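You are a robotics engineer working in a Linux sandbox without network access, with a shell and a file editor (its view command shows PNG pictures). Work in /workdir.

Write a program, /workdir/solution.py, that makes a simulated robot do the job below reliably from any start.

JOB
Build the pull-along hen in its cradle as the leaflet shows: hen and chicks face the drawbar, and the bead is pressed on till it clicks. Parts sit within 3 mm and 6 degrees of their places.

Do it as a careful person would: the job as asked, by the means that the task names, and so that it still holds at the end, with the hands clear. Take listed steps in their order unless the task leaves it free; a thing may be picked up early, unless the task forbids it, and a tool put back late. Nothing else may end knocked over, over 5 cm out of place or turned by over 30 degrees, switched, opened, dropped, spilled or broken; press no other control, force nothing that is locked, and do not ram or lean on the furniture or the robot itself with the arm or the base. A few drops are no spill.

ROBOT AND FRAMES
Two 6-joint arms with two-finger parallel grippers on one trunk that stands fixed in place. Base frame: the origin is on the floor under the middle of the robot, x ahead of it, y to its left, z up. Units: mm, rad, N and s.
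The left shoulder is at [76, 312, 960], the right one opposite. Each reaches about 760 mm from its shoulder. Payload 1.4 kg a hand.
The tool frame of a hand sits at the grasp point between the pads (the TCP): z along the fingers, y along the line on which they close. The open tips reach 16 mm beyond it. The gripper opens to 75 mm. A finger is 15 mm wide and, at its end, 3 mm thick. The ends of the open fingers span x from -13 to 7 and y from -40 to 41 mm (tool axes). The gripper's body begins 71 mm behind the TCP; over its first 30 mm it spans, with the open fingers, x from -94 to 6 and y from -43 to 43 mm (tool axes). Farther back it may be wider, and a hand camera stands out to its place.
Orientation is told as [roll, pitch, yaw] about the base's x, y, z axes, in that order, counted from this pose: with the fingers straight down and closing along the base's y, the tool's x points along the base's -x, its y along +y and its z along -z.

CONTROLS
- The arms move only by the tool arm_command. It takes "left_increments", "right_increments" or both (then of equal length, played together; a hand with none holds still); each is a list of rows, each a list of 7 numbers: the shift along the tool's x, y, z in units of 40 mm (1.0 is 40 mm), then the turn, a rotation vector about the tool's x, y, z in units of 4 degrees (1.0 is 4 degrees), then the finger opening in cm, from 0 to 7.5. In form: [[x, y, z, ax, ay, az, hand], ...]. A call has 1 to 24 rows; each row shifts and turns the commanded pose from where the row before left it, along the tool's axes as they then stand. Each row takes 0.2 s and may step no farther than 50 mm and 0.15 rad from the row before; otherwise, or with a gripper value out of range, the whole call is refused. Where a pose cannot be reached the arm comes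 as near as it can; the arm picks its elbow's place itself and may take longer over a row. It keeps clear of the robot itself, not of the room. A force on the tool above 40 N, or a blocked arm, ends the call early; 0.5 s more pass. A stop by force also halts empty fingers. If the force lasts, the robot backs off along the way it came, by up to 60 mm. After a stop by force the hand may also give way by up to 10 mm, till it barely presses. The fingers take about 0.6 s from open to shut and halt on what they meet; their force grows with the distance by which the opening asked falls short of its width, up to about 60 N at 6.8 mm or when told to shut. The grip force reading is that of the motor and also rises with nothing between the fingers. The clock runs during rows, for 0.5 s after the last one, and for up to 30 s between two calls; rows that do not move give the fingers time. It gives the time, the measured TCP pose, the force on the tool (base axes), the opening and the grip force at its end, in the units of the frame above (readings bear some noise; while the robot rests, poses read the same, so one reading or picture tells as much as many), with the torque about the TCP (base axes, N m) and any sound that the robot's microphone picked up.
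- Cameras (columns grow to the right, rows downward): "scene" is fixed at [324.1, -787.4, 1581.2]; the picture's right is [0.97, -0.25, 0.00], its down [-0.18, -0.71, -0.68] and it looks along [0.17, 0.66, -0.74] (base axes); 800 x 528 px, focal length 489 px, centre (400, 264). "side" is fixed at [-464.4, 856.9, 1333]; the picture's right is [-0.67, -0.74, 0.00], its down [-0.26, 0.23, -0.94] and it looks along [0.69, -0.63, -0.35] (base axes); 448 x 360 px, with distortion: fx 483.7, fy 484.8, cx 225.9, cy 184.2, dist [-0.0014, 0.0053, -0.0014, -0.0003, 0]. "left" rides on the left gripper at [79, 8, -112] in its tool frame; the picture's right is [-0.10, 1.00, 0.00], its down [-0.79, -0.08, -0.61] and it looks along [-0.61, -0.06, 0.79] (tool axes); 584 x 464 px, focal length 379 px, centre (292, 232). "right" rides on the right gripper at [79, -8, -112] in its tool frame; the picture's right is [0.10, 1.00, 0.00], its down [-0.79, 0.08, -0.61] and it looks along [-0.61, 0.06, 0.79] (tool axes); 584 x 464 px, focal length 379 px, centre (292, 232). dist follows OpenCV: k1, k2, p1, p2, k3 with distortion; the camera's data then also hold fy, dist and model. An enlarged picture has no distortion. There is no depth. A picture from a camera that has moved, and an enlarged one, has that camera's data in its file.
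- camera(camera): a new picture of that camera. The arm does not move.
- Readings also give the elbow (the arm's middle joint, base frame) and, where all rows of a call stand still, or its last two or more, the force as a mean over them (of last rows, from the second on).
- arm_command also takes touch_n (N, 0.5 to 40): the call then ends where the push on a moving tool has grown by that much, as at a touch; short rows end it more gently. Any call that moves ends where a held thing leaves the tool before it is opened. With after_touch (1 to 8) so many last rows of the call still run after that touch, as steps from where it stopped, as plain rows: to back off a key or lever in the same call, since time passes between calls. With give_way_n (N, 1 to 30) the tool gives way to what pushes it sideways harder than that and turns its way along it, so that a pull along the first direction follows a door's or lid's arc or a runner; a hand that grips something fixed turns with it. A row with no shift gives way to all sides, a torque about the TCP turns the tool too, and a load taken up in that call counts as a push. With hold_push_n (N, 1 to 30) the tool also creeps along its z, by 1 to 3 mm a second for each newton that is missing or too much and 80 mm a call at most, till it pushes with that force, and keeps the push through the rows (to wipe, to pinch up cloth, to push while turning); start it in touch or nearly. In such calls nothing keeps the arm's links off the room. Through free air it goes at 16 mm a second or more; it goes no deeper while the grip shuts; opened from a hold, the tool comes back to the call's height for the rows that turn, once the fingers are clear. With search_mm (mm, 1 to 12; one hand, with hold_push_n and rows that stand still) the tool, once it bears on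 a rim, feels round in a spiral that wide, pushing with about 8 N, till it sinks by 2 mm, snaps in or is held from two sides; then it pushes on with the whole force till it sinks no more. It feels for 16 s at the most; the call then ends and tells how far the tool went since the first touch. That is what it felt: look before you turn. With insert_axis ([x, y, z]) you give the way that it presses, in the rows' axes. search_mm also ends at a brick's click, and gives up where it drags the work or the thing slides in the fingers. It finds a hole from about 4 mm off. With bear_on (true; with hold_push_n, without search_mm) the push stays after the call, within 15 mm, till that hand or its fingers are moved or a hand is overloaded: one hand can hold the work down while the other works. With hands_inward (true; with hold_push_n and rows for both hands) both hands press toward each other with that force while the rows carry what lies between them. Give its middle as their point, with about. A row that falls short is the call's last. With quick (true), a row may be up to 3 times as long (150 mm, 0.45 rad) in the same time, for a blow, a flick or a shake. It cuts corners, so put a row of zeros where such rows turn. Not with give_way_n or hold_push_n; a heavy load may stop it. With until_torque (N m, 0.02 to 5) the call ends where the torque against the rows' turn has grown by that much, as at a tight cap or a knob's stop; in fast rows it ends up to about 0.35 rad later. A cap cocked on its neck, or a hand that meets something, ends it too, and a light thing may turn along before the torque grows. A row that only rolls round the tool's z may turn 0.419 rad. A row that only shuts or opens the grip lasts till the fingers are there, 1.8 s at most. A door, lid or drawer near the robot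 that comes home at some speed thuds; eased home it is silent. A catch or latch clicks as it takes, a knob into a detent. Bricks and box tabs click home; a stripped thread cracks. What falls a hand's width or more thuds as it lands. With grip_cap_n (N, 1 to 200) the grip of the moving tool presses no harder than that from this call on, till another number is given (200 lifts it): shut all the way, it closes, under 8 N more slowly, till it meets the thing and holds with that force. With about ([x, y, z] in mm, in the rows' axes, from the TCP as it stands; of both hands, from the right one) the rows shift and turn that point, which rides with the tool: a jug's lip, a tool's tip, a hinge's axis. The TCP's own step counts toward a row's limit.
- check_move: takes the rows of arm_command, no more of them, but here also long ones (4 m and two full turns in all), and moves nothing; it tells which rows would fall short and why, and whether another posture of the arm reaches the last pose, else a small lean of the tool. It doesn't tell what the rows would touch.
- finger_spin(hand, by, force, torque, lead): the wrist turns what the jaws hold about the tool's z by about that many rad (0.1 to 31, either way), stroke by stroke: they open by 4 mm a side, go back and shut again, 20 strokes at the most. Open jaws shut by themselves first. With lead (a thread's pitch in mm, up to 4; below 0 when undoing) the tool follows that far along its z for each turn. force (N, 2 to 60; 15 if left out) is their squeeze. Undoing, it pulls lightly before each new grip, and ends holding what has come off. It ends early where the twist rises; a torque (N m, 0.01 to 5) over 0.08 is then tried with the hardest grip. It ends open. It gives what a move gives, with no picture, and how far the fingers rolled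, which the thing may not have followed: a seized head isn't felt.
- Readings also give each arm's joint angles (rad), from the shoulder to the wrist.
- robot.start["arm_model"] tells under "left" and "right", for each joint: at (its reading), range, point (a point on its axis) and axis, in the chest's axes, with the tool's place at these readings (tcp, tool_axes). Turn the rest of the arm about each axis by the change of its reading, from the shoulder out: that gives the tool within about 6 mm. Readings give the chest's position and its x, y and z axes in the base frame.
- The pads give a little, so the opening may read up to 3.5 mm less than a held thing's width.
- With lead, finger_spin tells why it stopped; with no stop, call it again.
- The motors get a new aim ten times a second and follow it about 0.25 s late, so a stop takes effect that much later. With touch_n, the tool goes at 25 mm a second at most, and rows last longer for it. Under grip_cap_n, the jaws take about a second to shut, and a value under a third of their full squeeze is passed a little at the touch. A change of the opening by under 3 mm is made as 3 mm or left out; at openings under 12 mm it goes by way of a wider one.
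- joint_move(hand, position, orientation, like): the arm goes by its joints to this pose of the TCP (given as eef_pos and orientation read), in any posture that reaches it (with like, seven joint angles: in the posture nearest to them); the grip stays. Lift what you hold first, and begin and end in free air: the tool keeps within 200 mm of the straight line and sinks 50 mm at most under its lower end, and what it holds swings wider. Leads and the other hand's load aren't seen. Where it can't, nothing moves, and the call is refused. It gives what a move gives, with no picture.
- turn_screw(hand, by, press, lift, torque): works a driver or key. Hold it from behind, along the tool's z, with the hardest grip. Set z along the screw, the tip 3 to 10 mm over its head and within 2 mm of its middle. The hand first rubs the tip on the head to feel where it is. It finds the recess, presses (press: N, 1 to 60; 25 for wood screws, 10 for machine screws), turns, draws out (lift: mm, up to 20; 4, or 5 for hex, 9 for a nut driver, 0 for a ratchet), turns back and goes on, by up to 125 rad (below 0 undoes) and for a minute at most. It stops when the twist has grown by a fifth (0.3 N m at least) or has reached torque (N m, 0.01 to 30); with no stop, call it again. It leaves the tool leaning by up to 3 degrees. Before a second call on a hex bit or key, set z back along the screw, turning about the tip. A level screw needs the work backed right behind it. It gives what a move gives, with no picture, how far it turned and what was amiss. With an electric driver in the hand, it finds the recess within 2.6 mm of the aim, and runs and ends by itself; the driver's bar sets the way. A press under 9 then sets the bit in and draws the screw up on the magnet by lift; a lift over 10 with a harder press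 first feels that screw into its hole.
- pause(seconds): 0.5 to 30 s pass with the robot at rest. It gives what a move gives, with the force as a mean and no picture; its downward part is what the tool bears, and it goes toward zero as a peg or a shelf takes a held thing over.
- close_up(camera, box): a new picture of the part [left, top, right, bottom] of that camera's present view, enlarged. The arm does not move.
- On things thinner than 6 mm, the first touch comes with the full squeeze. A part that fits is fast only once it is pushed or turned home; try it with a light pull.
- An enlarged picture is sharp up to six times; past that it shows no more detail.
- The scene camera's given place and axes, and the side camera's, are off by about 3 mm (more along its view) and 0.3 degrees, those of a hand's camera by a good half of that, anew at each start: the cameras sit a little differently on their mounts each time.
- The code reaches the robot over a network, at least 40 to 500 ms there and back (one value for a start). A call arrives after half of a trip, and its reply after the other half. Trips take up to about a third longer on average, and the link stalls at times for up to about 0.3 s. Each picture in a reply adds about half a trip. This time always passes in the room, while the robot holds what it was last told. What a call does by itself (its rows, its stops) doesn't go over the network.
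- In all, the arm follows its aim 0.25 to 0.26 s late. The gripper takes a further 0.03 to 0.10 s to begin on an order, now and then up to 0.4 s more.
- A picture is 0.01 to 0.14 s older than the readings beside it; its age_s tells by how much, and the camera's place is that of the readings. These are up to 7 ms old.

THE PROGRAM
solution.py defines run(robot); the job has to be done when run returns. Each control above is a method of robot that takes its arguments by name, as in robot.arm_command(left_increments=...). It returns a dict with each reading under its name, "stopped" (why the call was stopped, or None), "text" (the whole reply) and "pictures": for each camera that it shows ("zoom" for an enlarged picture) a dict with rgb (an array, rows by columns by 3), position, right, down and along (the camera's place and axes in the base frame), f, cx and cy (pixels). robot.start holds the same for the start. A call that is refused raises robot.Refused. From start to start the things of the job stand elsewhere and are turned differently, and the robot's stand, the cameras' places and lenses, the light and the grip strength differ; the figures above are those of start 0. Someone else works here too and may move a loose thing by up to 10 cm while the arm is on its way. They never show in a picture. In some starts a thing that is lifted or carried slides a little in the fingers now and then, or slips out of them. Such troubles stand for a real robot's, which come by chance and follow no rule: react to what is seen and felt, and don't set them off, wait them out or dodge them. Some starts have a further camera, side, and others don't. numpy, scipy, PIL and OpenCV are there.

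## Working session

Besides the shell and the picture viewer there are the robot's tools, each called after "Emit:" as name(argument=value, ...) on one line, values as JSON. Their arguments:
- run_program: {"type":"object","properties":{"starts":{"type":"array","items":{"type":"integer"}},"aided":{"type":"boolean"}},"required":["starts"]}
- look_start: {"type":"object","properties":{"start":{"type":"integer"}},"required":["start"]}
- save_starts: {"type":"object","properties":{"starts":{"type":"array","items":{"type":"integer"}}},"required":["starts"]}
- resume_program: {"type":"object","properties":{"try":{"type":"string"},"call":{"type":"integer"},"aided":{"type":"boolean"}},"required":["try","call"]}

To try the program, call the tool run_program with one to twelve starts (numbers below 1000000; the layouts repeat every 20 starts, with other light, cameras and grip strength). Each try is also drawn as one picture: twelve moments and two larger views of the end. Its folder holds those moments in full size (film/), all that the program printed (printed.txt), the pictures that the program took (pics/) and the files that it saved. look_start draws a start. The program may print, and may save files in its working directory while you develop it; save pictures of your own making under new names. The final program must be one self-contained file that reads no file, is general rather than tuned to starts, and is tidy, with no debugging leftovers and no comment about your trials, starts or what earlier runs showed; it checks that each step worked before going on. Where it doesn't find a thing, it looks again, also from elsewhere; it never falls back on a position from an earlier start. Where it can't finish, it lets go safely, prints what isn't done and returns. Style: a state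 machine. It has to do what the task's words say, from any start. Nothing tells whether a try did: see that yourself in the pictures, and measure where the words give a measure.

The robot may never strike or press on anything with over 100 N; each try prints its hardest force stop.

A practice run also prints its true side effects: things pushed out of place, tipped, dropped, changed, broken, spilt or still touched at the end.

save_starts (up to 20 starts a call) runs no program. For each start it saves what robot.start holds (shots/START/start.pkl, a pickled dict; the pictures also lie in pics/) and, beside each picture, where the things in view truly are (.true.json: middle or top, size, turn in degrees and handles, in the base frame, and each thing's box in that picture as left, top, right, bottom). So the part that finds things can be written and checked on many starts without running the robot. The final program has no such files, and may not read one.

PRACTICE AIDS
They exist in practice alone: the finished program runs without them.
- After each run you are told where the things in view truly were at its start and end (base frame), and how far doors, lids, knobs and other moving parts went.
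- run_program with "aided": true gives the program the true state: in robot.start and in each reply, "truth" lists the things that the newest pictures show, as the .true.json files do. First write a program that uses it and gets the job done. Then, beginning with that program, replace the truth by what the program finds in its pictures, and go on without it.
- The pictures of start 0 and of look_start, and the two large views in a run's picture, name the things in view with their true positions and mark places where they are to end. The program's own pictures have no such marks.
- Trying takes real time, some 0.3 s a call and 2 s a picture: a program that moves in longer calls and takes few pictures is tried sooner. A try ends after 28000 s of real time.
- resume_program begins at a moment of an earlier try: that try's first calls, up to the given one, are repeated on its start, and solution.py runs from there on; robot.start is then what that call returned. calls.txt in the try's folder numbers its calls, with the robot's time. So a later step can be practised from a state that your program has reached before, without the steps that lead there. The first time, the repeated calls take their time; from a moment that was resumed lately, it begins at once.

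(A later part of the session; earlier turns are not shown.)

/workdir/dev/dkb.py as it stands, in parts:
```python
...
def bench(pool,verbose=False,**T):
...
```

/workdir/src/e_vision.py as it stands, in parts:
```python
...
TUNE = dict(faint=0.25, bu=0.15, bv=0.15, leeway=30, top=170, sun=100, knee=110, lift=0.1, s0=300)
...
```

```bash
cd /workdir; ls; wc -l src/*; cat src/h_cell.py
```

```text
build.sh
dev
dkposes.pkl
dksamples.npy
mont.py
params.pkl
pics
runs
shots
solution.py
src
start0
   115 src/a_math.py
    76 src/b_kin.py
   135 src/c_shape.py
   152 src/d_parts.py
   372 src/e_vision.py
    64 src/f_belief.py
   190 src/g_arm.py
   214 src/h_cell.py
   120 src/i_find.py
   193 src/i_hunt.py
   303 src/i_plan.py
   393 src/j_route.py
   339 src/k_travel.py
   122 src/l_search.py
   717 src/m_job.py
  3505 total


# ---------------------------------------------------------------- the cell

TABLE, WINDOW = 740.0, 65.0
FEWEST_EDGES, SURE, PLAIN = 15, 0.55, 0.72
PICTURE_FLOOR = spread(0.12, 0.05)
STILL, SHIFTED = spread(0.3, 0.2), spread(3, 6)
FIXTURES = ("cradle", "chassis", "tray1", "tray2")


def on_table(mm, degrees):
    """The spread of something that can only slide and turn on its base."""
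    return spread([mm, mm, 0.03 * min(mm, 10)], [0.02, 0.02, degrees])


PINCH_POINT = frame([0, 0, 8])
SLID = spread([4, 0.6, 4], [3, 10, 3])


class Thing(Node):
    """A part or a fixture, with its shape. A held part's doubts are given along the hand's axes."""

    def __init__(self, belief, kind, parent, base, sigma):
        super().__init__(belief, parent, base, sigma)
        self.kind, self.shape = kind, SHAPES[kind]
        self.found, self.handled, self.fallen, self.play = True, False, False, sigma
        self.seat = self.origin = None

    @property
    def holder(self):
        return self.parent if isinstance(self.parent, Arm) else None

    @property
    def known(self):
        return all(thing.found for thing in lineage(self))

    @property
    def wander(self):
        """How far it may go when something disturbs it."""
        if self.holder:
            return SLID
        if self.kind == "chassis":
            return spread(1.5, [0.5, 5, 0.4])
        return SHIFTED if self.parent or self.kind not in FIXTURES else on_table(12, 4)

    def _doubt(self, sigma):
        axes = twists(inv(self.base) @ PINCH_POINT) if self.holder else np.eye(6)
        return axes * sigma ** 2 @ axes.T

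    def put(self, parent, base, sigma):
        self.parent, self.base, self.play = parent, base, sigma
        self.belief.fade(self.index, 0, self._doubt(sigma))

    def loosen(self, sigma):
        if not isinstance(self.parent, Thing):
            self.base, self.belief.x[self.index] = self.local, 0
        self.belief.fade(self.index, 1, self._doubt(sigma))

    def jostle(self):
        """It may have moved within the play that it has on its host, and so may they on theirs."""
        for thing in lineage(self)[1:]:
            self.belief.fade(thing.index, 0.7, 0.7 * thing.play)

    def unseat(self):
        if self.seat:
            self.seat.part, self.seat, self.origin = None, None, self.seat


class Camera(Node):
    def __init__(self, belief, name, picture, arm=None):
        if arm is None:
            super().__init__(belief, None, camera_pose(picture), spread([3, 3, 6], 0.4))
        else:
            super().__init__(belief, arm, inv(arm.read) @ camera_pose(picture), spread(2, 0.3))
        self.name, self.balance = name, None
        self.lens = View(picture)
        self.view(picture)

    def covers(self, point):
        seen = place(inv(self.pose), point)
        return seen[2] > 40 and self.lens.inside(self.lens.pixels(seen), 10)

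    def view(self, picture):
        if self.balance is None:
            self.balance = white_balance(View(picture, self.pose))
        return View(picture, self.pose, (1, 1, 1) if self.balance is None else self.balance)


def white_balance(view):
    """Gains that make the table grey, or None if too little of it is seen."""
    spots = np.array([(x, y, TABLE) for x in range(350, 760, 10) for y in range(-600, 450, 10)])
    pixels = view.project(spots)
    pixels = pixels[view.inside(pixels)]
    if len(pixels) < 200:
        return None
    colours = view.sample(pixels[:, None])[:, 0]
    colours = colours[(np.linalg.norm(hues(colours)[:, :2], axis=1) < 0.28)
                      & (colours.mean(1) > 0.6 * np.percentile(colours.mean(1), 80))]
    if len(colours) < 100:
        return None
    grey = np.median(colours, 0)
    return TABLE_GREY / grey


class Cell:
    """The robot, the things on the table, and what is known of them."""

    def __init__(self, robot):
        self.robot, self.belief = robot, Belief()
        self.arms = {side: Arm(robot, self.belief, side) for side in ("left", "right")}
        self.arms["left"].other, self.arms["right"].other = self.arms["right"], self.arms["left"]
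        self.cameras = {name: Camera(self.belief, name, picture, self.arms.get(name))
                        for name, picture in robot.start["pictures"].items()}
        self.things, self.chassis, self.depth = [], None, LEAFLET_FRONT

    def add(self, kind, parent, base, sigma):
        self.things.append(Thing(self.belief, kind, parent, base, sigma))
        return self.things[-1]

    def riding_on(self, node):
        """A thing and all that it carries."""
        return [node] + [t for child in self.things if child.parent is node for t in self.riding_on(child)]

    def obstacles(self, without=(), extra=()):
        return Obstacles([(t.shape, t.pose) for t in self.things if t.known and t not in without] + [*extra], self.depth)

    def bodies(self, camera=None):
        """Everything that a camera can see, by its owner."""
        owned = [(thing, thing.shape, thing.pose) for thing in self.things if thing.known]
        for arm in self.arms.values():
            owned += [(arm, shape, pose) for shape, pose in arm_bodies(arm)
                      if shape is not SHAPES["lens"] or camera is None or camera.parent is not arm]
        return [owner for owner, _, _ in owned], [(shape, pose) for _, shape, pose in owned]

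    def snap(self, name, target=None, window=WINDOW):
        """A new picture; enlarged to so many mm around a point, if one is given."""
        camera = self.cameras[name]
        if target is None:
            return camera, camera.view(self.robot.camera(camera=name)["pictures"][name])
        lens, point = camera.lens, place(inv(camera.pose), target)
        size = np.array([lens.width, lens.height])
        half = size / 2 * np.clip(2 * window * lens.f / max(point[2], 1) / lens.height, 1 / 6, 1)
        middle = np.clip(lens.pixels(point), half, size - half)
        box = [int(round(v)) for v in (*(middle - half), *(middle + half))]
        return camera, camera.view(self.robot.close_up(camera=name, box=box)["pictures"]["zoom"])

    def fit(self, shot, node, slack=STILL, blind=False):
        """Looks for a node, with what it carries, near where it should be; if blind, within slack only."""
        camera, view = shot
        view.pose = camera.pose
        owners, bodies = self.bodies(camera)
        group = self.riding_on(node) if isinstance(node, Thing) else [node]
        movers, leaders = ([i for i, owner in enumerate(owners) if owner in some] for some in (group, [node]))
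        doubt = np.diag(slack ** 2) + (0 if blind else 1.5 * doubt_between(node, camera, node.pose))
        return Fit(view, bodies, movers, node.pose, doubt, None if blind else leaders)

    def learn(self, shot, node):
        """The farther a fit departs from what is known, the more of its edges must bear it out."""
        fit = self.fit(shot, node)
        if min(fit.support, fit.detail + 0.25) < np.interp(apart(fit.start, fit.pose)[0], (2, 4.5), (0, 0.75)):
            fit.sureness = min(fit.sureness, SURE)
        if fit.expected >= FEWEST_EDGES and fit.sureness > SURE:
            self.belief.learn(relative_rows(node, shot[0], fit.start), fit.information, fit.pull, PICTURE_FLOOR)
        return fit

    def measure(self, shots, node):
        """Fits a node in pictures of the same moment, and learns from them.

        It counts as having moved only if that fits them clearly better.
        Tells whether it was found, or None if the pictures leave that open.
        """
        belief, base = self.belief, getattr(node, "base", None)
        before, outcomes = (belief.x, belief.P), []
        for first in [None, *range(len(shots))]:
            belief.x, belief.P, node.base = before[0].copy(), before[1].copy(), base
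            if first is not None:
                node.loosen(node.wander)
            fits = [self.learn(shot, node) for shot in shots[first:] + shots[:first or 0]]
            fits = [fit for fit in fits if fit.expected >= FEWEST_EDGES]
            merit = np.mean([min(fit.support, fit.sureness) for fit in fits] or [0])
            best = max([fit.sureness for fit in fits] or [PLAIN])
            found = None if SURE < best <= PLAIN else bool(best > PLAIN)
            outcomes.append((merit - 0.17 * (first is not None), found, belief.x, belief.P, node.base))
            if first is None and (merit > PLAIN or not fits or not isinstance(node, Thing)):
                break
        if max(outcome[0] for outcome in outcomes) < 0.5:
            outcomes = outcomes[:1]
        _, found, belief.x, belief.P, node.base = max(outcomes, key=lambda outcome: outcome[0])
        return found

    def recalibrate(self):
        """Opens what has been learnt of the arms and the cameras to doubt, and learns it anew from wide views."""
        for node in (*self.arms.values(), *self.cameras.values()):
            self.belief.fade(node.index, 1, 0.4 * self.belief.first_doubt[node.index])
        for name, camera in self.cameras.items():
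            if camera.parent:
                self.look([name], [camera.parent, self.chassis])
            else:
                self.look([name], [self.chassis], self.chassis.pose[:3, 3], 200)

    def look(self, names, nodes, *zoom):
        shots = [self.snap(name, *zoom) for name in names if not zoom or self.cameras[name].covers(zoom[0])]
        return [self.measure(shots, node) for node in nodes]


def lineage(thing):
    """A thing and those it rides on, from the bottom up."""
    return (lineage(thing.parent) if isinstance(thing.parent, Thing) else []) + [thing]


def stack(thing):
    """The same without the cradle, which stays where it is."""
    return [member for member in lineage(thing) if member.kind != "cradle"]
```

```bash
cd /workdir; sed -n 1,175p src/e_vision.py; cat dev/dkb.py
```

```text
# ---------------------------------------------------------------- seeing

NEAR, TABLE_GREY = 12.0, np.array([165.0, 161.0, 156.0])
OPPONENT = np.array([[0.45, 0.65, 0.35], [1.0, -1.0, 0.0], [0.4, 0.4, -0.8]], np.float32)


def hues(rgb):
    """Two numbers for a colour's kind and strength, and its brightness. Bright paint looks paler."""
    r, g, b = np.moveaxis(np.asarray(rgb, np.float32), -1, 0)
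    light = (r + g + b) / 3
    scale = (1 + light / 110) / (3 * light + 24)
    return np.stack([(r - g) * scale, (r + g - 2 * b) * 0.58 * scale, light], -1)


PAINT_HUES = hues(list(PAINTS.values()))


class View:
    """A picture, with the camera's place in whatever frame the things are given in."""

    hues = staticmethod(hues)
    faintest, banding, leeway = 5.0, (0.0, 0.0), 22.0

    def __init__(self, picture, pose=None, balance=(1, 1, 1)):
        self.rgb = picture["rgb"].astype(np.float32) * np.asarray(balance, np.float32)
        self.height, self.width = self.rgb.shape[:2]
        self.f = picture["f"]
        self.centre = np.array([picture["cx"], picture["cy"]]) - 0.5
        self.pose = camera_pose(picture) if pose is None else pose

    def pixels(self, points):
        """Pixels of points in the camera's frame."""
        return self.centre + self.f * points[..., :2] / np.maximum(points[..., 2:], 1e-3)

    def project(self, points):
        return self.pixels(place(inv(self.pose), points))

    def on_level(self, pixels, height):
        rays = np.c_[(pixels - self.centre) / self.f, np.ones(len(pixels))] @ self.pose[:3, :3].T
        eye = self.pose[:3, 3]
        return eye + rays * ((height - eye[2]) / np.minimum(rays[:, 2], -1e-6))[:, None]

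    def inside(self, pixels, margin=3):
        return np.all((pixels >= margin) & (pixels < [self.width - margin, self.height - margin]), -1)

    def sample(self, pixels):
        flat = pixels.reshape(len(pixels), -1, 2).astype(np.float32)
        got = cv2.remap(self.rgb, flat, None, cv2.INTER_LINEAR, borderMode=cv2.BORDER_REPLICATE)
        return got.reshape(pixels.shape[:-1] + (3,))

    def likeness(self, colour, paint):
        """How well hues match paints, 0 to 1. Glare weakens a colour, and shade says little of it."""
        u, v, light = np.moveaxis(colour, -1, 0)
        aim_u, aim_v, aim_light = np.moveaxis(PAINT_HUES[paint], -1, 0)
        strength, (band_u, band_v) = np.hypot(aim_u, aim_v), self.banding
        along = (u * aim_u + v * aim_v) / strength - strength
        across = (u * aim_v - v * aim_u) / strength
        noise = [0.025 + (2.4 + np.hypot(band_u * a, band_v * b) / strength) / (light + 5)
                 for a, b in ((aim_u, aim_v), (aim_v, aim_u))]
        misfit = ((along / (noise[0] + np.where(along < 0, 0.25, 0.35) * strength)) ** 2
                  + (across / (0.8 * noise[1] + 0.09 * strength)) ** 2
                  + (np.maximum(light - aim_light - 55, 0) / self.leeway) ** 2)
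        return (1 + misfit / 6) ** -4


TUNE = dict(faint=0.25, bu=0.15, bv=0.15, leeway=30, top=170, sun=100, knee=110, lift=0.1, s0=300)


class DimView(View):
    """A picture in which the table has a colour of only a few levels, and patches of sunlight outshine the rest."""

    def __init__(self, picture, pose, table):
        gain, self.steps = TABLE_GREY.mean() / table.mean(), TABLE_GREY / table
        super().__init__(picture, pose, gain)
        self.tint, self.faintest = self.steps / gain, 5 + TUNE["faint"] * gain
        self.banding, self.leeway = self.steps[1:] * [TUNE["bu"], TUNE["bv"]], TUNE["leeway"]

    def hues(self, rgb):
        light = rgb.mean(-1, keepdims=True)
        rgb = rgb / (1 + (1 / self.tint - 1) * TUNE["s0"] / np.maximum(light, TUNE["s0"])) + TUNE["lift"] * self.steps
        light = rgb.mean(-1, keepdims=True) + 1e-3
        return hues(rgb * np.interp(light, (0, TUNE["knee"], 300, 600), (0, TUNE["knee"], TUNE["top"], TUNE["sun"])) / light)


def camera_pose(picture):
    u, _, vt = np.linalg.svd(np.column_stack([picture[k] for k in ("right", "down", "along")]))
    return frame(picture["position"], u @ vt)


def in_front(loop):
    """The part of a polygon that lies before the camera."""
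    kept = []
    for a, b in zip(loop, np.roll(loop, -1, 0)):
        if a[2] >= NEAR:
            kept.append(a)
        if (a[2] >= NEAR) != (b[2] >= NEAR):
            kept.append(a + (b - a) * (NEAR - a[2]) / (b[2] - a[2]))
    return np.array(kept).reshape(-1, 3)


class Drawing:
    """What a view should show of some bodies, each a (shape, pose) pair."""

    def __init__(self, view, bodies, chosen=None, backdrop=None):
        self.view, self.bodies = view, bodies
        if backdrop is None:
            self.nearness = np.zeros((view.height, view.width), np.float32)
            self.face = np.zeros((view.height, view.width), np.int32)
            self.planes, self.owners, self.paints = [np.array([[0, 0, -1, -1e9]])], [[-1]], [[-1]]
        else:
            self.nearness, self.face = backdrop.nearness.copy(), backdrop.face.copy()
            self.planes, self.owners, self.paints = [backdrop.planes], [backdrop.owners], [backdrop.paints]
        self.across = ((np.arange(view.width) - view.centre[0]) / view.f).astype(np.float32)
        self.down = ((np.arange(view.height) - view.centre[1]) / view.f).astype(np.float32)
        for number in range(len(bodies)) if chosen is None else chosen:
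            self._draw(number, bodies[number][0], inv(view.pose) @ bodies[number][1])
        self.planes, self.owners, self.paints = map(np.concatenate, (self.planes, self.owners, self.paints))

    def _draw(self, number, shape, T):
        view = self.view
        points = place(T, shape.points)
        pixels = view.pixels(points)
        whole = points[:, 2].min() >= NEAR
        if points[:, 2].max() < NEAR or (whole and (
                np.any(pixels.max(0) < 0) or np.any(pixels.min(0) > [view.width, view.height]))):
            return
        normals = shape.normals @ T[:3, :3].T
        reach = (normals * place(T, shape.anchors)).sum(1)
        first = sum(len(planes) for planes in self.planes)
        self.planes.append(np.c_[normals, reach])
        self.owners.append(np.full(len(reach), number))
        self.paints.append(shape.paints)
        fixed = np.round(np.clip(pixels, -1e6, 1e6) * 16).astype(np.int32)
        for face in np.nonzero(reach < -1e-6)[0]:
            loops = shape.loops[face]
            if whole or points[loops[0], 2].min() >= NEAR:
                polygons = [fixed[loop] for loop in loops]
            else:
                polygons = [np.round(view.pixels(in_front(points[loop])) * 16).astype(np.int32)
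                            for loop in loops]
                polygons = [p for p in polygons if len(p)]
                if not polygons:
                    continue
            u, v, w, h = cv2.boundingRect(polygons[0])
            u0, v0 = max(u >> 4, 0), max(v >> 4, 0)
            u1, v1 = min(((u + w) >> 4) + 2, view.width), min(((v + h) >> 4) + 2, view.height)
            if u0 >= u1 or v0 >= v1:
                continue
            mask = np.zeros((v1 - v0, u1 - u0), np.uint8)
            corner = np.array([u0 << 4, v0 << 4], np.int32)
            cv2.fillPoly(mask, [p - corner for p in polygons], 1, shift=4)
            a, b, c = (normals[face] / reach[face]).tolist()
            near = a * self.across[u0:u1] + (b * self.down[v0:v1, None] + c)
            np.minimum(near, 1 / max(points[loops[0], 2].min(), NEAR), out=near)
            box = np.s_[v0:v1, u0:u1]
            wins = (near > self.nearness[box]) & mask.view(bool)
            self.nearness[box][wins] = near[wins]
            self.face[box][wins] = first + face

    def at(self, pixels):
        """The face that lies in front at each pixel."""
        u, v = np.moveaxis(np.round(np.clip(pixels, -1, 1e5)).astype(int), -1, 0)
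        return self.face[np.clip(v, 0, self.view.height - 1), np.clip(u, 0, self.view.width - 1)]

    def cover(self, numbers, most=500):
        """The share of some bodies' visible surface that has their colour in the picture."""
        v, u = np.nonzero(np.isin(self.owners, numbers)[self.face[::2, ::2]])
        if not len(v):
            return 0.0
        v, u = (2 * index[np.linspace(0, len(index) - 1, most).astype(int)] for index in (v, u))
        return np.mean(self.view.likeness(self.view.hues(self.view.rgb[v, u]), self.paints[self.face[v, u]]) > 0.15)

    def edges(self, number, spacing=5.0, most=700):
"dark benchmark"
from dk import *
import multiprocessing as mp
cv2.setNumThreads(1)
C=pickle.load(open('/tmp/dkcache.pkl','rb'));LOW=(25,112,158)
spots = np.array([(x, y, TABLE) for x in range(350, 760, 10) for y in range(-600, 450, 10)])
def lin2(c,s):
    b=1.1*c['black'];m=cv2.GaussianBlur(c['sum'].astype(np.float32)/10,(0,0),s);return np.maximum(m-b*np.exp(1-m/b),0).astype(np.float32)
def tab(c):
    v=View(dict(c,rgb=lin2(c,2)),c['true']);px=v.project(spots);px=px[v.inside(px)];x=v.sample(px[:,None])[:,0];l=x.mean(1);top=np.percentile(l,75);return x[(l>.6*top)&(l<1.4*top)].mean(0)
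TAB={(n,c):tab(C[n,k]) for n in DARK for c,k in(('scene','scene'),('side','scene'),('left','over1'),('right','over5'))}
TUNE.update(blur=1.0)
def dview(n,k):
    c=C[n,k];t=TAB[n,c['name']];return DimView(dict(c,rgb=lin2(c,TUNE['blur']*(1.6 if t.mean()<2.2 else 1))),c['true'],t)
def one(a):
    n,k,T=a;TUNE.update(T);v=dview(n,k);c=C[n,k];L=layout(n);B=[(SHAPES[x],P) for x,P in L]+hands(c,v.pose@inv(c['pose']));rs=np.random.default_rng(n+len(k));out=[]
    D=Drawing(v,B);area=np.bincount(D.owners[D.face].ravel()+1,minlength=len(B)+1)[1:];seen=set()
    for i in np.argsort(-area[:len(L)]):
        kind,P=L[i]
        if kind in('cradle','tray1','tray2') or kind in seen or area[i]<450: continue
        seen.add(kind);back=Drawing(v,B,set(range(len(B)))-{i});mid=SHAPES[kind].middle;piv=P@frame(mid);ray=unit(piv[:3,3]-v.pose[:3,3]);res=[]
        sg=spread(1.5,.4 if kind=='chassis' else 2)
        for t in range(3):
            p0=nudged(piv,rs.normal(0,sg*.8))
            if t==2: p0=shifted(p0,unit(np.cross(ray,rs.normal(size=3)))*(SHAPES[kind].radius*.6+8 if kind!='chassis' else 15))
            BB=list(B);BB[i]=(B[i][0],p0@frame(-mid));f=Fit(v,BB,[i],p0,np.diag(sg**2),backdrop=back);res.append(f)
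        if res[0].expected>=25:
            lat=lambda a,b:np.linalg.norm(np.cross(a[:3,3]-b[:3,3],ray))
            out.append((n,k,kind,c['name']=='left' and n in LOW,res[0].sureness,res[1].sureness,lat(res[0].pose,piv),lat(res[0].pose,res[1].pose),res[2].sureness,res[0].support))
    return out
KEYS=[(n,k) for n,k in C if k not in('scene','scene_t1','scene_t2','over0')]
def bench(pool,verbose=False,**T):
    R=sum(pool.map(one,[(n,k,dict(TUNE,**T)) for n,k in KEYS]),[])
    def line(R):
        a=np.array([r[4:] for r in R]);s=a[:,:2]
        return f'n {len(a)} found {np.mean(s>.72):.2f} missing {np.mean(s<.55):.2f} sup {a[:,5].mean():.2f} err {np.median(a[:,2]):.2f} >2: {np.mean(a[:,2]>2):.2f} rep {np.mean(np.minimum(a[:,3],2)):.3f} decoy {np.mean(a[:,4]>.55):.2f} {np.mean(a[:,4]>.72):.2f} auc {np.mean(s[:,0,None]>a[None,:,4]):.3f}'
    print(T,line([r for r in R if not r[3]]),'| LOW',line([r for r in R if r[3]])[5:30])
    if verbose:
        for kind in sorted({r[2] for r in R}): print('   ',kind,line([r for r in R if r[2]==kind and not r[3]]))
    return R
```

```bash
cd /workdir; sed -n 175,372p src/e_vision.py; cat dev/dk.py; cat dev/devhooks.py | head -150
```

```text
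    def edges(self, number, spacing=5.0, most=700):
        """Points along the edges of one body that should be seen, as a dict of arrays."""
        view = self.view
        shape, pose = self.bodies[number]
        T = inv(view.pose) @ pose
        points = place(T, shape.points)
        facing = ((shape.normals @ T[:3, :3].T) * place(T, shape.anchors)).sum(1) < 0
        first, second = facing[shape.edge_faces].T
        chosen = np.nonzero(((first != second) | (first & second & shape.sharp))
                            & ~shape.plain[shape.edge_faces[:, 0]])[0]
        ends = points[shape.edges[chosen]]
        length = np.linalg.norm(ends[:, 1] - ends[:, 0], axis=1)
        seen = np.linalg.norm(np.diff(view.pixels(ends), axis=1)[:, 0], axis=1)
        seen = np.minimum(seen, length * view.f / 40)
        count = np.where(seen < 2.0, 0, np.maximum(1, np.round(seen / spacing))).astype(int)
        edge = np.repeat(chosen, count)
        share = np.concatenate([(np.arange(n) + 0.5) / n for n in count if n] + [np.zeros(0)])
        a, b = points[shape.edges[edge, 0]], points[shape.edges[edge, 1]]
        p = a + (b - a) * share[:, None]
        pixel = view.pixels(p)
        tangent = unit(view.pixels(p + 1e-3 * (b - a)) - pixel + 1e-12)
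        flipped = ~first[edge]
        normal = np.c_[-tangent[:, 1], tangent[:, 0]] * np.where(flipped, -1, 1)[:, None]
        paint = shape.paints[shape.edge_faces[edge, flipped.astype(int)]]
        outline = first[edge] != second[edge]
        inner, outer = pixel - 2.0 * normal, pixel + 2.0 * normal
        beyond = self.paints[self.at(outer)]
        good = (p[:, 2] > 2 * NEAR) & view.inside(pixel) & (self.owners[self.at(inner)] == number)
        for side in (-4.5, -1.5, 1.5, 4.5):
            probe = pixel + side * normal
            plane = self.planes[self.at(probe)]
            clear = (plane[:, :3] * p).sum(1) - plane[:, 3] > -0.15 - (abs(side) + 1) * p[:, 2] / view.f
            good &= clear | ((abs(side) > 2) & (self.owners[self.at(probe)] == number))
        # Faces seen at a grazing angle mirror their surroundings, so they need not show their paint.
        slant = [np.abs((self.planes[self.at(pixel + side * normal), :3] * unit(p)).sum(1)) for side in (-2.5, 2.5)]
        sheen = np.clip(3 * (0.5 - np.stack(slant, 1)), 0, 0.6) * np.c_[np.ones(len(p)), ~outline]
        kept = np.nonzero(good)[0]
        kept = kept[np.linspace(0, len(kept) - 1, min(most, len(kept))).astype(int)]
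        return picked(dict(point=place(inv(T), p), pixel=pixel, normal=normal, paint=paint, depth=p[:, 2],
                           outline=outline & (beyond != paint), sheen=sheen, edge=edge, share=share), kept)


def picked(edges, which):
    return {key: value[which] for key, value in edges.items()}


def edge_scores(view, edges, reach, blur=1.0):
    """For each edge point, how much like that edge the picture is at steps across it."""
    step = 0.5 * blur
    side = int(np.ceil(reach / step)) + 8
    steps = np.arange(-side, side + 1) * step
    normal = edges["normal"]
    tangent = np.c_[normal[:, 1], -normal[:, 0]]
    line = edges["pixel"][:, None] + steps[None, :, None] * normal[:, None]
    colour = np.mean([view.sample(line + t * blur * tangent[:, None]) for t in (-1.5, 0, 1.5)], 0)
    taps = np.arange(-4, 5, dtype=np.float32)
    kernel = taps * np.exp(-taps ** 2 / (2 * 1.5 ** 2))
    slope = cv2.filter2D(colour @ OPPONENT.T, -1, kernel[None] / np.abs(kernel).sum() * 2)
    strength = np.linalg.norm(slope, axis=2)[:, 8:-8]
    match = view.likeness(view.hues(cv2.blur(colour, (3, 1))), edges["paint"][:, None])
    inner, outer = np.maximum([match[:, 3:-13], match[:, 13:-3]], edges["sheen"].T[:, :, None])
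    contrast = strength / (colour.mean(2)[:, 8:-8] * 0.08 + view.faintest)
    score = np.tanh(contrast) * (0.08 + inner)
    score *= np.where(edges["outline"][:, None], 0.45 + np.maximum(inner - outer, 0), 0.1 + 0.6 * outer)
    return steps[8:-8], strength, score


def edge_candidates(view, edges, reach, blur=1.0, keep=3):
    """The best few places across each edge point where an edge is seen, and their scores."""
    steps, strength, score = edge_scores(view, edges, reach + blur, blur)
    before, here, after = strength[:, :-2], strength[:, 1:-1], strength[:, 2:]
    score = score[:, 1:-1] * ((here >= before) & (here > after))
    where = steps[1:-1] + 0.25 * blur * (before - after) / np.minimum(before - 2 * here + after, -1e-6)
    best = np.argsort(-score, 1)[:, :keep]
    return np.take_along_axis(where, best, 1), np.take_along_axis(score, best, 1)


def best_shift(view, edges, reach, stride=2.0, blur=1.5):
    """The shift in the picture that lays an outline best on what is seen."""
    chosen = np.nonzero(edges["outline"])[0]
    chosen = chosen[np.linspace(0, len(chosen) - 1, min(160, len(chosen))).astype(int)]
    steps = np.arange(-int(reach / stride), int(reach / stride) + 1) * stride
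    shifts = np.stack(np.meshgrid(steps, steps), -1).reshape(-1, 2)
    shifts = shifts[np.linalg.norm(shifts, axis=1) <= reach]
    at = edges["pixel"][chosen, None] + shifts
    across = max(2.0, stride) * edges["normal"][chosen, None]
    inner, outer = view.sample(at - across), view.sample(at + across)
    paint = edges["paint"][chosen, None]
    contrast = np.linalg.norm((inner - outer) @ OPPONENT.T, axis=2) / (inner.mean(2) * 0.15 + 2 * view.faintest)
    within, without = (view.likeness(view.hues(rgb), paint) for rgb in (inner, outer))
    score = np.tanh(contrast) * (0.08 + within) * (0.45 + np.maximum(within - without, 0))
    total = score.mean(0) * (1 - 0.2 * (shifts ** 2).sum(1) / reach ** 2)
    return shifts[total.argmax()]


def motion_rows(view, T, edges):
    """How each edge point moves across its edge (px) with a small step of the body's frame T."""
    C = inv(view.pose) @ T
    p = place(C, edges["point"])
    pull = np.c_[edges["normal"], -(edges["normal"] * p[:, :2]).sum(1) / p[:, 2]] * view.f / p[:, 2:]
    pull = pull @ C[:3, :3]
    return np.c_[pull, np.cross(edges["point"], pull)]


def match(where, score, moved, width):
    """Each edge point's miss (px) to its likeliest candidate, and that match's weight."""
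    miss = where - moved[:, None]
    merit = score / (1 + (miss / width) ** 2) ** 2
    best = merit.argmax(1)[:, None]
    return np.take_along_axis(miss, best, 1)[:, 0], np.take_along_axis(merit, best, 1)[:, 0]


class Fit:
    """Lays some bodies, which move as one, on the edges seen in a view.

    pivot is a frame that moves with them, and covariance tells how far it may be off along its
    own axes. The last touch goes by the leading bodies alone, if enough of them shows.
    The result is pose, where the pivot is seen; information and pull are what the picture alone
    says about it; support is the share of the outline that was found, detail that of all edges,
    and sureness also counts a patch of the right colour that stands out from its surroundings.
    """

    def __init__(self, view, bodies, movers, pivot, covariance, leaders=None, backdrop=None):
        self.view, self.bodies, self.movers = view, bodies, list(movers)
        self.prior = np.linalg.inv(covariance)
        self.start = self.pose = pivot
        self.information, self.pull = np.zeros((6, 6)), np.zeros(6)
        self.count, self.support, self.detail, self.sureness = 0, 0.0, 0.0, 0.0
        self.backdrop = backdrop or Drawing(view, bodies, set(range(len(bodies))) - set(self.movers))
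        edges = self._edges()
        self.expected = int(edges["outline"].sum())
        if self.expected < 6:
            return
        rows = motion_rows(view, pivot, edges)
        doubt = np.sqrt(np.percentile(((rows @ covariance) * rows).sum(1), 80))
        if doubt > 4:
            self._jump(edges, rows, min(3 * doubt, 90))
        for reach, blur, width in [(12, 1.5, 3.5)] * (int(doubt > 2) + int(doubt > 12)) + [(6, 1.2, 2.0)]:
            self._refine(edges if self.pose is pivot else self._edges(), reach, blur, width)
        edges = self._edges()
        leading = np.isin(edges["body"], leaders or self.movers)
        if (leading & edges["outline"]).sum() > 50:
            edges = picked(edges, leading)
        self._refine(edges, 3, 1.0, 0.8)
        if self.count:
            rim = picked(edges, edges["outline"])
            around = view.sample((rim["pixel"] + 6 * rim["normal"])[:, None])[:, 0]
            cover = self.drawing.cover(self.movers)
            stands_out = cover - np.mean(view.likeness(view.hues(around), rim["paint"]) > 0.15)
            self.sureness = max(self.support * min(1, cover / 0.6), min(stands_out, 3 * self.support))

    def _edges(self):
        motion = self.pose @ inv(self.start)
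        bodies = [(shape, motion @ T if i in self.movers else T)
                  for i, (shape, T) in enumerate(self.bodies)]
        self.drawing = Drawing(self.view, bodies, self.movers, self.backdrop)
        parts = [self.drawing.edges(i) for i in self.movers]
        for i, edges in zip(self.movers, parts):
            edges["point"] = place(inv(self.pose) @ bodies[i][1], edges["point"])
            edges["body"] = np.full(len(edges["point"]), i)
        return {key: np.concatenate([p[key] for p in parts]) for key in parts[0]}

    def _step(self, information, pull):
        return np.linalg.solve(information + self.prior, pull + self.prior @ offset(self.pose, self.start))

    def _jump(self, edges, rows, reach):
        shift = best_shift(self.view, edges, reach, max(2.0, reach / 18))
        weight = 2.0 / len(rows)
        self.pose = nudged(self.pose, self._step(weight * rows.T @ rows,
                                                 weight * rows.T @ (edges["normal"] @ shift)))

    def _refine(self, edges, reach, blur, width):
        if width > 3:
            edges = picked(edges, edges["outline"])
        if edges["outline"].sum() < 4:
            self.count, self.support = 0, 0.0
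            return
        where, score = edge_candidates(self.view, edges, reach, blur)
        rows = motion_rows(self.view, self.pose, edges)
        # A whole outline may seem a little too wide or too narrow; that tells nothing of its distance.
        swell = edges["outline"] * np.hypot(0.3, 0.08 * self.view.f / edges["depth"])
        moved = np.zeros(len(rows))
        for blur_of_match in np.geomspace(0.7 * reach, width, 7):
            miss, merit = match(where, score, moved, blur_of_match)
            weight = 0.5 * merit / (0.5 * blur_of_match + 0.4) ** 2
            seen = miss + moved
            link, size = rows.T @ (weight * swell), 1 + weight @ swell ** 2
            information = rows.T @ (rows * weight[:, None]) - np.outer(link, link) / size
            pull = rows.T @ (weight * seen) - link * (weight @ (swell * seen)) / size
            step = self._step(information, pull)
            moved = rows @ step
            moved += swell * (weight @ (swell * (seen - moved))) / size
        self.information = information
        self.pull = pull + information @ offset(self.start, self.pose)
        self.pose = nudged(self.pose, step)
        hit = match(where, score, moved, 2.0)[1] > 0.12
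        self.count = int((hit & edges["outline"]).sum())
        self.support, self.detail = self.count / edges["outline"].sum(), hit.mean()
from lib import *
DARK=[21,25,33,66,101,112,152,155,158]
def data(n): return pickle.load(open(f'/workdir/runs/069_start{n}/dark.pkl','rb'))
LAY=list(TRAYS.values())
def layout(n):
    G=LAY[n%20];B=[('cradle',frame([550.2,-100.1,796.7])),('chassis',frame([550.2,-100.1,796.7]))]
    for name,g in zip(TRAY_LAYOUT,G):
        B.append((name,np.array(g)));B+=[(k,np.array(g)@frame(at)) for k,at,_ in TRAY_LAYOUT[name]]
    return B+[('bar',np.array(G[2])),('bead',frame([*G[3],740]))]
def hands(p,fix=np.eye(4)):
    return [(s,(fix if h==p['name'] else np.eye(4))@T) for h,a in p['arms'].items() for s,T in hand_bodies(a['pose'],a['gap']) if not(s is SHAPES['lens'] and h==p['name'])]
def blacks(P): return {p['name']:np.percentile(cv2.GaussianBlur(p['rgb'].mean(0).astype(np.float32),(0,0),2.5).reshape(-1,3),2,axis=0) for k,p in P.items() if k in('scene','over0','over5','side_post')}
def lin(p,b,s=1):
    m=cv2.GaussianBlur(p['rgb'].mean(0).astype(np.float32),(0,0),s);return np.maximum(m-b*np.exp(1-m/b),0).astype(np.float32)

import sys,pickle,time,os
np.set_printoptions(precision=2,suppress=True,linewidth=220)
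def overlay(view,bodies,s=1,which=None,gamma=.75):
    D=Drawing(view,bodies);im=cv2.resize((255*(np.clip(view.rgb,0,255)/255)**gamma).astype(np.uint8),None,fx=s,fy=s,interpolation=cv2.INTER_CUBIC)
    for i in(which if which is not None else range(len(bodies))):
        e=D.edges(i,4,3000)
        for p,o in zip(e['pixel'],e['outline']): cv2.circle(im,tuple(np.round(((p+.5)*s-.5)*16).astype(int)),9,(255,0,255) if o else (0,255,255),-1,cv2.LINE_AA,4)
    return im
def six(v): return np.r_[v[:3],np.degrees(v[3:])]
DEV=dict(n=0,shots=[],save=True,tag='')
def nameof(n): return getattr(n,'kind',None) or getattr(n,'side',None) or getattr(n,'name','?')
_snap=Cell.snap
def _flush(cell):
    for (cam,view),n,tag,st in DEV.pop('last',[]):
        view.pose=cam.pose if st==[a.read.tobytes() for a in cell.arms.values()] else view.pose
        owners,bodies=cell.bodies(cam)
        DEV['shots'].append(dict(n=n,cam=cam.name,pose=view.pose,balance=cam.balance,tag=tag,bodies=[(nameof(o),next((k for k,v in SHAPES.items() if v is s),None),T) for o,(s,T) in zip(owners,bodies)],
            arms={h:dict(pose=a.pose,read=a.read,gap=a.gap) for h,a in cell.arms.items()}))
def snap(self,name,*zoom):
    shot=_snap(self,name,*zoom);DEV['n']+=1;DEV['cell']=self;shot[1].n=DEV['n']
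    DEV.setdefault('last',[]).append((shot,DEV['n'],DEV['tag'],[a.read.tobytes() for a in self.arms.values()]));return shot
Cell.snap=snap
_send=Arm._send
def send(self,rows,**kw):
    if 'cell' in DEV: _flush(DEV['cell'])
    _send(self,rows,**kw)
    tx=self.robot.log[-1][2]['text']
    for l in tx.split('\n'):
        if any(w in l.lower() for w in('sound','click','thud','heard','short','reach')): print('    SAID',l[:200])
Arm._send=send
_fit=Cell.fit
def fit(self,shot,node,*a,**k):
    t=time.process_time();f=_fit(self,shot,node,*a,**k)
    if f.expected>=15: print(f"    #{getattr(shot[1],'n',0)} {shot[0].name} {nameof(node)} exp {f.expected} cnt {f.count} sup {f.support:.2f} sure {f.sureness:.2f} det {f.detail:.2f} d",six(offset(f.start,f.pose)),'sd',six(np.sqrt(np.diag(np.linalg.inv(f.information+f.prior))))[:3],'wide' if a else '')
    return f
Cell.fit=fit
def devrun(body):
    def run(robot):
        out=sys.stdout;sys.stdout=open('log.txt','w',buffering=1);robot=Recorder(robot)
        try: body(robot)
        except BaseException:
            import traceback;traceback.print_exc(file=sys.stdout);print(traceback.format_exc()[-600:],file=out)
        finally:
            if 'cell' in DEV: _flush(DEV['cell'])
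            robot.save();pickle.dump(DEV['shots'],open('shots.pkl','wb'));sys.stdout=out
    return run
def truth_frames(robot):
    d={}
    tr=robot.start['truth'];tr=tr['things'] if isinstance(tr,dict) else tr
    for x in tr: d.setdefault(x['name'],[]).append(x)
    return d
def populate(cell,G):
    flat=on_table
    cell.chassis=cell.add('chassis',cell.add('cradle',None,frame([550.2,-100.1,796.7]),flat(.5,.2)),np.eye(4),spread([.7,.7,.05],[.02,.02,.15]))
    cell.trays={n:cell.add(n,None,np.array(g),flat(.7,.4)) for n,g in zip(TRAY_LAYOUT,G)};cell.parts={}
    for n,tray in cell.trays.items():
        for kind,at,depth in TRAY_LAYOUT[n]:
            s=Seat('tray',kind,tray,at,Z,depth);s.part=cell.add(kind,tray,s.local,spread(.5,1.5));s.part.seat=s;cell.parts.setdefault(kind,[]).append(s.part)
    cell.parts['bar']=[cell.add('bar',None,np.array(G[2]),flat(1,1))]
    cell.parts['bead']=[cell.add('bead',None,frame([*G[3],740]),flat(6,.01))]
def ori(pitch=0,yaw=0,lean=0):
    return turn(Z,yaw)@turn(Y,-pitch)@turn(X,lean)@HAND_DOWN
def jgo(a,goal,**kw):
    q1,room=a.solve(goal)
    if room<0: print('   OUT OF REACH',room)
    n=int(np.ceil(max(np.abs(q1-a.q).max()/.1,1)))
    a.drive([a.chain.tool(a.q+(q1-a.q)*k/n) for k in range(1,n+1)],pace=40)
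class _CP(pickle.Pickler):
    def persistent_id(self,o):
        if isinstance(o,Recorder): return 'robot'
        if isinstance(o,Shape): return 'shape:'+next(k for k,v in SHAPES.items() if v is o)
        if isinstance(o,type) and globals().get(o.__name__) is o: return 'class:'+o.__name__
        if isinstance(o,View): return 'view:'+repr((o.f,o.centre.tolist(),o.width,o.height))
def checkpoint(job,name):
    robot=job.cell.robot;n=DEV.get('base',0)+len(robot.log)-1
    os.makedirs('ck',exist_ok=True);_CP(open(f'ck/{n}.pkl','wb')).dump(job);print('CHECKPOINT',n,name)
def restore(robot,run,n):
    class U(pickle.Unpickler):
        def persistent_load(self,p):
            if p=='robot': return robot
            k,v=p.split(':',1)
            if k=='view':
                f,c,w,h=eval(v);return View(dict(rgb=np.zeros((h,w,3)),f=f,cx=c[0]+.5,cy=c[1]+.5),np.eye(4))
            return SHAPES[v] if k=='shape' else globals()[v]
    job=U(open(f'/workdir/runs/{run}/ck/{n}.pkl','rb')).load();DEV['base']=n
    for a in job.cell.arms.values():
        if 'left_eef_pos' in robot.start: a.note(robot.start)
    hen=next(t for t in job.cell.things if t.kind=='hen')
    for old,new in zip(job.seats,leaflet(job.cell.chassis,hen)):
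        if not old.part: old.local,old.depth,old.shorts=new.local,new.depth,new.shorts;old.__dict__.pop('perch',None) if not ('perch' in old.__dict__ and old.perch.part) else 0
    return job
```

```bash
cd /workdir; cat src/i_find.py; cat dev/mk.py; cat dev/b
```

```text
# ---------------------------------------------------------------- finding things

RASTER, UNSEEN = 3.0, 0.25
WHOLE_TABLE = np.array([[320.0, -640.0], [780.0, 460.0]])


def stencil(cell, thing, rest):
    """Points on a thing at rest, with what it carries, and on the ground around it.

    Gives the points, their paints, and weights that reward the paint on the thing only.
    """
    points, paints = [], []
    for member in cell.riding_on(thing):
        specks, faces = member.shape.specks
        pose, paint = rest @ inv(thing.pose) @ member.pose, member.shape.paints[faces]
        shown = (member.shape.normals[faces] @ pose[2, :3] > -0.3) & (paint == np.bincount(paint).argmax())
        if member.seat:
            shown &= specks[:, 2] > member.shape.points[:, 2].min() + member.seat.depth
        if member.kind != "cradle":
            points.append(place(pose, specks[shown]))
            paints.append(paint[shown])
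    points, paints = np.concatenate(points), np.concatenate(paints)
    kinds, random = np.unique(paints), np.random.default_rng(0)
    chosen = np.concatenate([random.choice(np.nonzero(paints == kind)[0], max(14, 70 // len(kinds))) for kind in kinds])
    ways = circle(0, 0, 1, 24)
    rim = points[(points[:, :2] @ ways.T).argmax(0), :2] + 7 * ways
    return (np.vstack([points[chosen], np.c_[rim, np.full(len(rim), points[:, 2].min())]]),
            np.r_[paints[chosen], np.full(len(rim), np.bincount(paints).argmax())],
            np.r_[np.full(len(chosen), 1 / len(chosen)), np.full(len(rim), -0.5 / len(rim))])


class Chart:
    """A picture's colours, laid out on level planes; what known things hide counts for little."""

    def __init__(self, cell, shot, margin):
        camera, self.view = shot
        self.view.pose = camera.pose
        owners, bodies = cell.bodies(camera)
        drawing = Drawing(self.view, bodies)
        flat = [i for i, owner in enumerate(owners) if isinstance(owner, Thing) and owner.kind in FIXTURES]
        self.hidden = ~np.isin(drawing.owners, [-1, *flat])[drawing.face]
        self.taken = drawing.paints[drawing.face]
        self.hues = self.view.hues(cv2.blur(self.view.rgb, (2, 2)))
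        self.margin = int(margin / RASTER) + 1
        self.corner, self.size = WHOLE_TABLE[0], np.ceil((WHOLE_TABLE[1] - WHOLE_TABLE[0]) / RASTER).astype(int)
        self.maps, self.layers = {}, {}

    def layer(self, paint, level):
        if paint not in self.maps:
            like = np.minimum(2.2 * self.view.likeness(self.hues, paint), 1) * (self.taken != paint)
            self.maps[paint] = np.where(self.hidden, UNSEEN, like).astype(np.float32)
        if (paint, level) not in self.layers:
            view, origin = self.view, [*(self.corner - self.margin * RASTER), level * RASTER]
            lens = np.array([[view.f, 0, view.centre[0]], [0, view.f, view.centre[1]], [0, 0, 1]])
            plane = inv(view.pose)[:3] @ np.column_stack([[0, RASTER, 0, 0], [RASTER, 0, 0, 0], [*origin, 1]])
            self.layers[paint, level] = cv2.warpPerspective(
                self.maps[paint], lens @ plane, tuple(self.size[::-1] + 2 * self.margin),
                flags=cv2.INTER_LINEAR | cv2.WARP_INVERSE_MAP, borderValue=UNSEEN)
        return self.layers[paint, level]

    def scores(self, points, paints, weights):
        """How well a stencil matches at each place of the region."""
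        total = np.zeros(self.size, np.float32)
        for (i, j, level), paint, weight in zip(np.round(points / RASTER).astype(int), paints, weights):
            i, j = i + self.margin, j + self.margin
            cv2.scaleAdd(self.layer(paint, level)[i:i + self.size[0], j:j + self.size[1]], weight, total, total)
        return total


def guesses(cell, shot, thing, count=4):
    """The likeliest few poses of a thing that stands on the table, turned and shifted."""
    rest = frame((CHASSIS_TOP if thing.kind == "cradle" else TABLE) * Z)
    points, paints, weights = stencil(cell, thing, rest)
    reach = np.linalg.norm(points[:, :2], axis=1).max()
    chart, peaks = Chart(cell, shot, reach), []
    for yaw in np.linspace(0, 360, int(np.clip(reach / 2, 18, 72)), endpoint=False):
        scores = chart.scores(points @ turn(Z, yaw).T, paints, weights)
        for _ in range(2):
            i, j = np.unravel_index(scores.argmax(), scores.shape)
            peaks.append((scores[i, j], frame([*(chart.corner + RASTER * np.array([i, j])), 0], turn(Z, yaw)) @ rest))
            scores[max(i - 12, 0):i + 13, max(j - 12, 0):j + 13] = 0
    chosen = []
    for score, pose in sorted(peaks, key=lambda peak: -peak[0]):
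        if score < max(0.4, 0.75 * max(peak[0] for peak in peaks)) or len(chosen) == count:
            break
        gaps = [apart(other @ nearest_likeness(thing.kind, inv(other) @ pose), pose) for other in chosen]
        if all(mm > 20 or degrees > 35 for mm, degrees in gaps):
            chosen.append(pose)
    return chosen


def find(cell, shot, thing):
    """Looks all over one picture for a thing that stands on the table, and checks each guess in an enlarged one."""

    def fit_at(pose, close_up):
        thing.found = True
        thing.put(None, pose, np.zeros(6))
        fit = cell.fit(close_up, thing, spread(4, [2, 2, 5]), blind=True)
        thing.found = False
        return fit

    def merit(fit):
        return (fit.count >= 2 * FEWEST_EDGES and min(fit.support, fit.sureness) > 0.68) * (fit.support + 2 * fit.detail)

    middle = thing.shape.middle
    for guess in guesses(cell, shot, thing):
        close_up = cell.snap(shot[0].name, place(guess, middle), thing.shape.radius + 30)
        fit = fit_at(guess, close_up)
        if fit.support > 0.3:
            at = np.r_[place(fit.pose, middle)[:2], place(guess, middle)[2]]
            fit = max((fit_at(frame(at, turn(Z, yaw_of(fit.pose) + more)) @ frame(-middle), close_up)
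                       for more in (0, 180)), key=merit)
        if merit(fit):
            thing.found = True
            thing.put(None, fit.start, on_table(40, 20))
            cell.belief.learn(relative_rows(thing, shot[0], fit.start), fit.information, fit.pull, PICTURE_FLOOR)
            break
    return thing.found
"python3 dev/mk.py exp.py : builds a dev solution.py; --final builds the clean one"
import sys,pickle,os,glob
os.chdir('/workdir')
R=lambda f:open(f).read()
def clean(): return ''.join(map(R,sorted(glob.glob('/workdir/src/[a-z]_*.py'))))
def text(extra=()):
    return clean()+''.join(R('/workdir/'+f) for f in['dev/rec.py','dev/devhooks.py',*extra])+'\nTRAYS='+repr(pickle.load(open('/workdir/dev/trays.pkl','rb')))+'\n'
if __name__=='__main__':
    t=clean() if sys.argv[1:]==['--final'] else text(sys.argv[1:]);compile(t,'solution.py','exec');open('solution.py','w').write(t)
#!/bin/sh
cd /workdir && python3 dev/mk.py dev/base.py dev/$1.py
```

```bash
cd /workdir && dev/b full && cd dev && cat > t80.py <<'E'
from dkb import *
def score(R):
    a=np.array([r[4:] for r in R]);s=a[:,:2]
    return np.mean(s>.72)-np.mean(s<.55)-1.5*np.mean(a[:,4]>.55)-2*np.mean(a[:,4]>.72)-np.mean(a[:,2]>2)*2-.3*np.mean(np.minimum(a[:,3],2))
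with mp.Pool(2) as pool:
    cur=dict(TUNE);best=score(bench(pool));print('base',best,flush=True)
    opts=dict(blur=[.7,1.4],faint=[0,.1,.5],bu=[0.05,.3],bv=[0.05,.3,.5],leeway=[22,45,70],top=[130,220],sun=[170],knee=[70,150],lift=[0,.3],s0=[150,1e5])
    for rnd in range(2):
        for k,vs in opts.items():
            for v in vs:
                if v==cur[k]: continue
                T=dict(cur,**{k:v});s=score(bench(pool,**T));print('   ->',k,v,round(s,3),flush=True)
                if s>best+.003: best,cur=s,T
    print(cur);bench(pool,True,**cur)
E
OMP_NUM_THREADS=1 OPENBLAS_NUM_THREADS=1 nohup python3 t80.py > /tmp/t80.log 2>&1 &
sleep 2; echo started
```

```text
started
```

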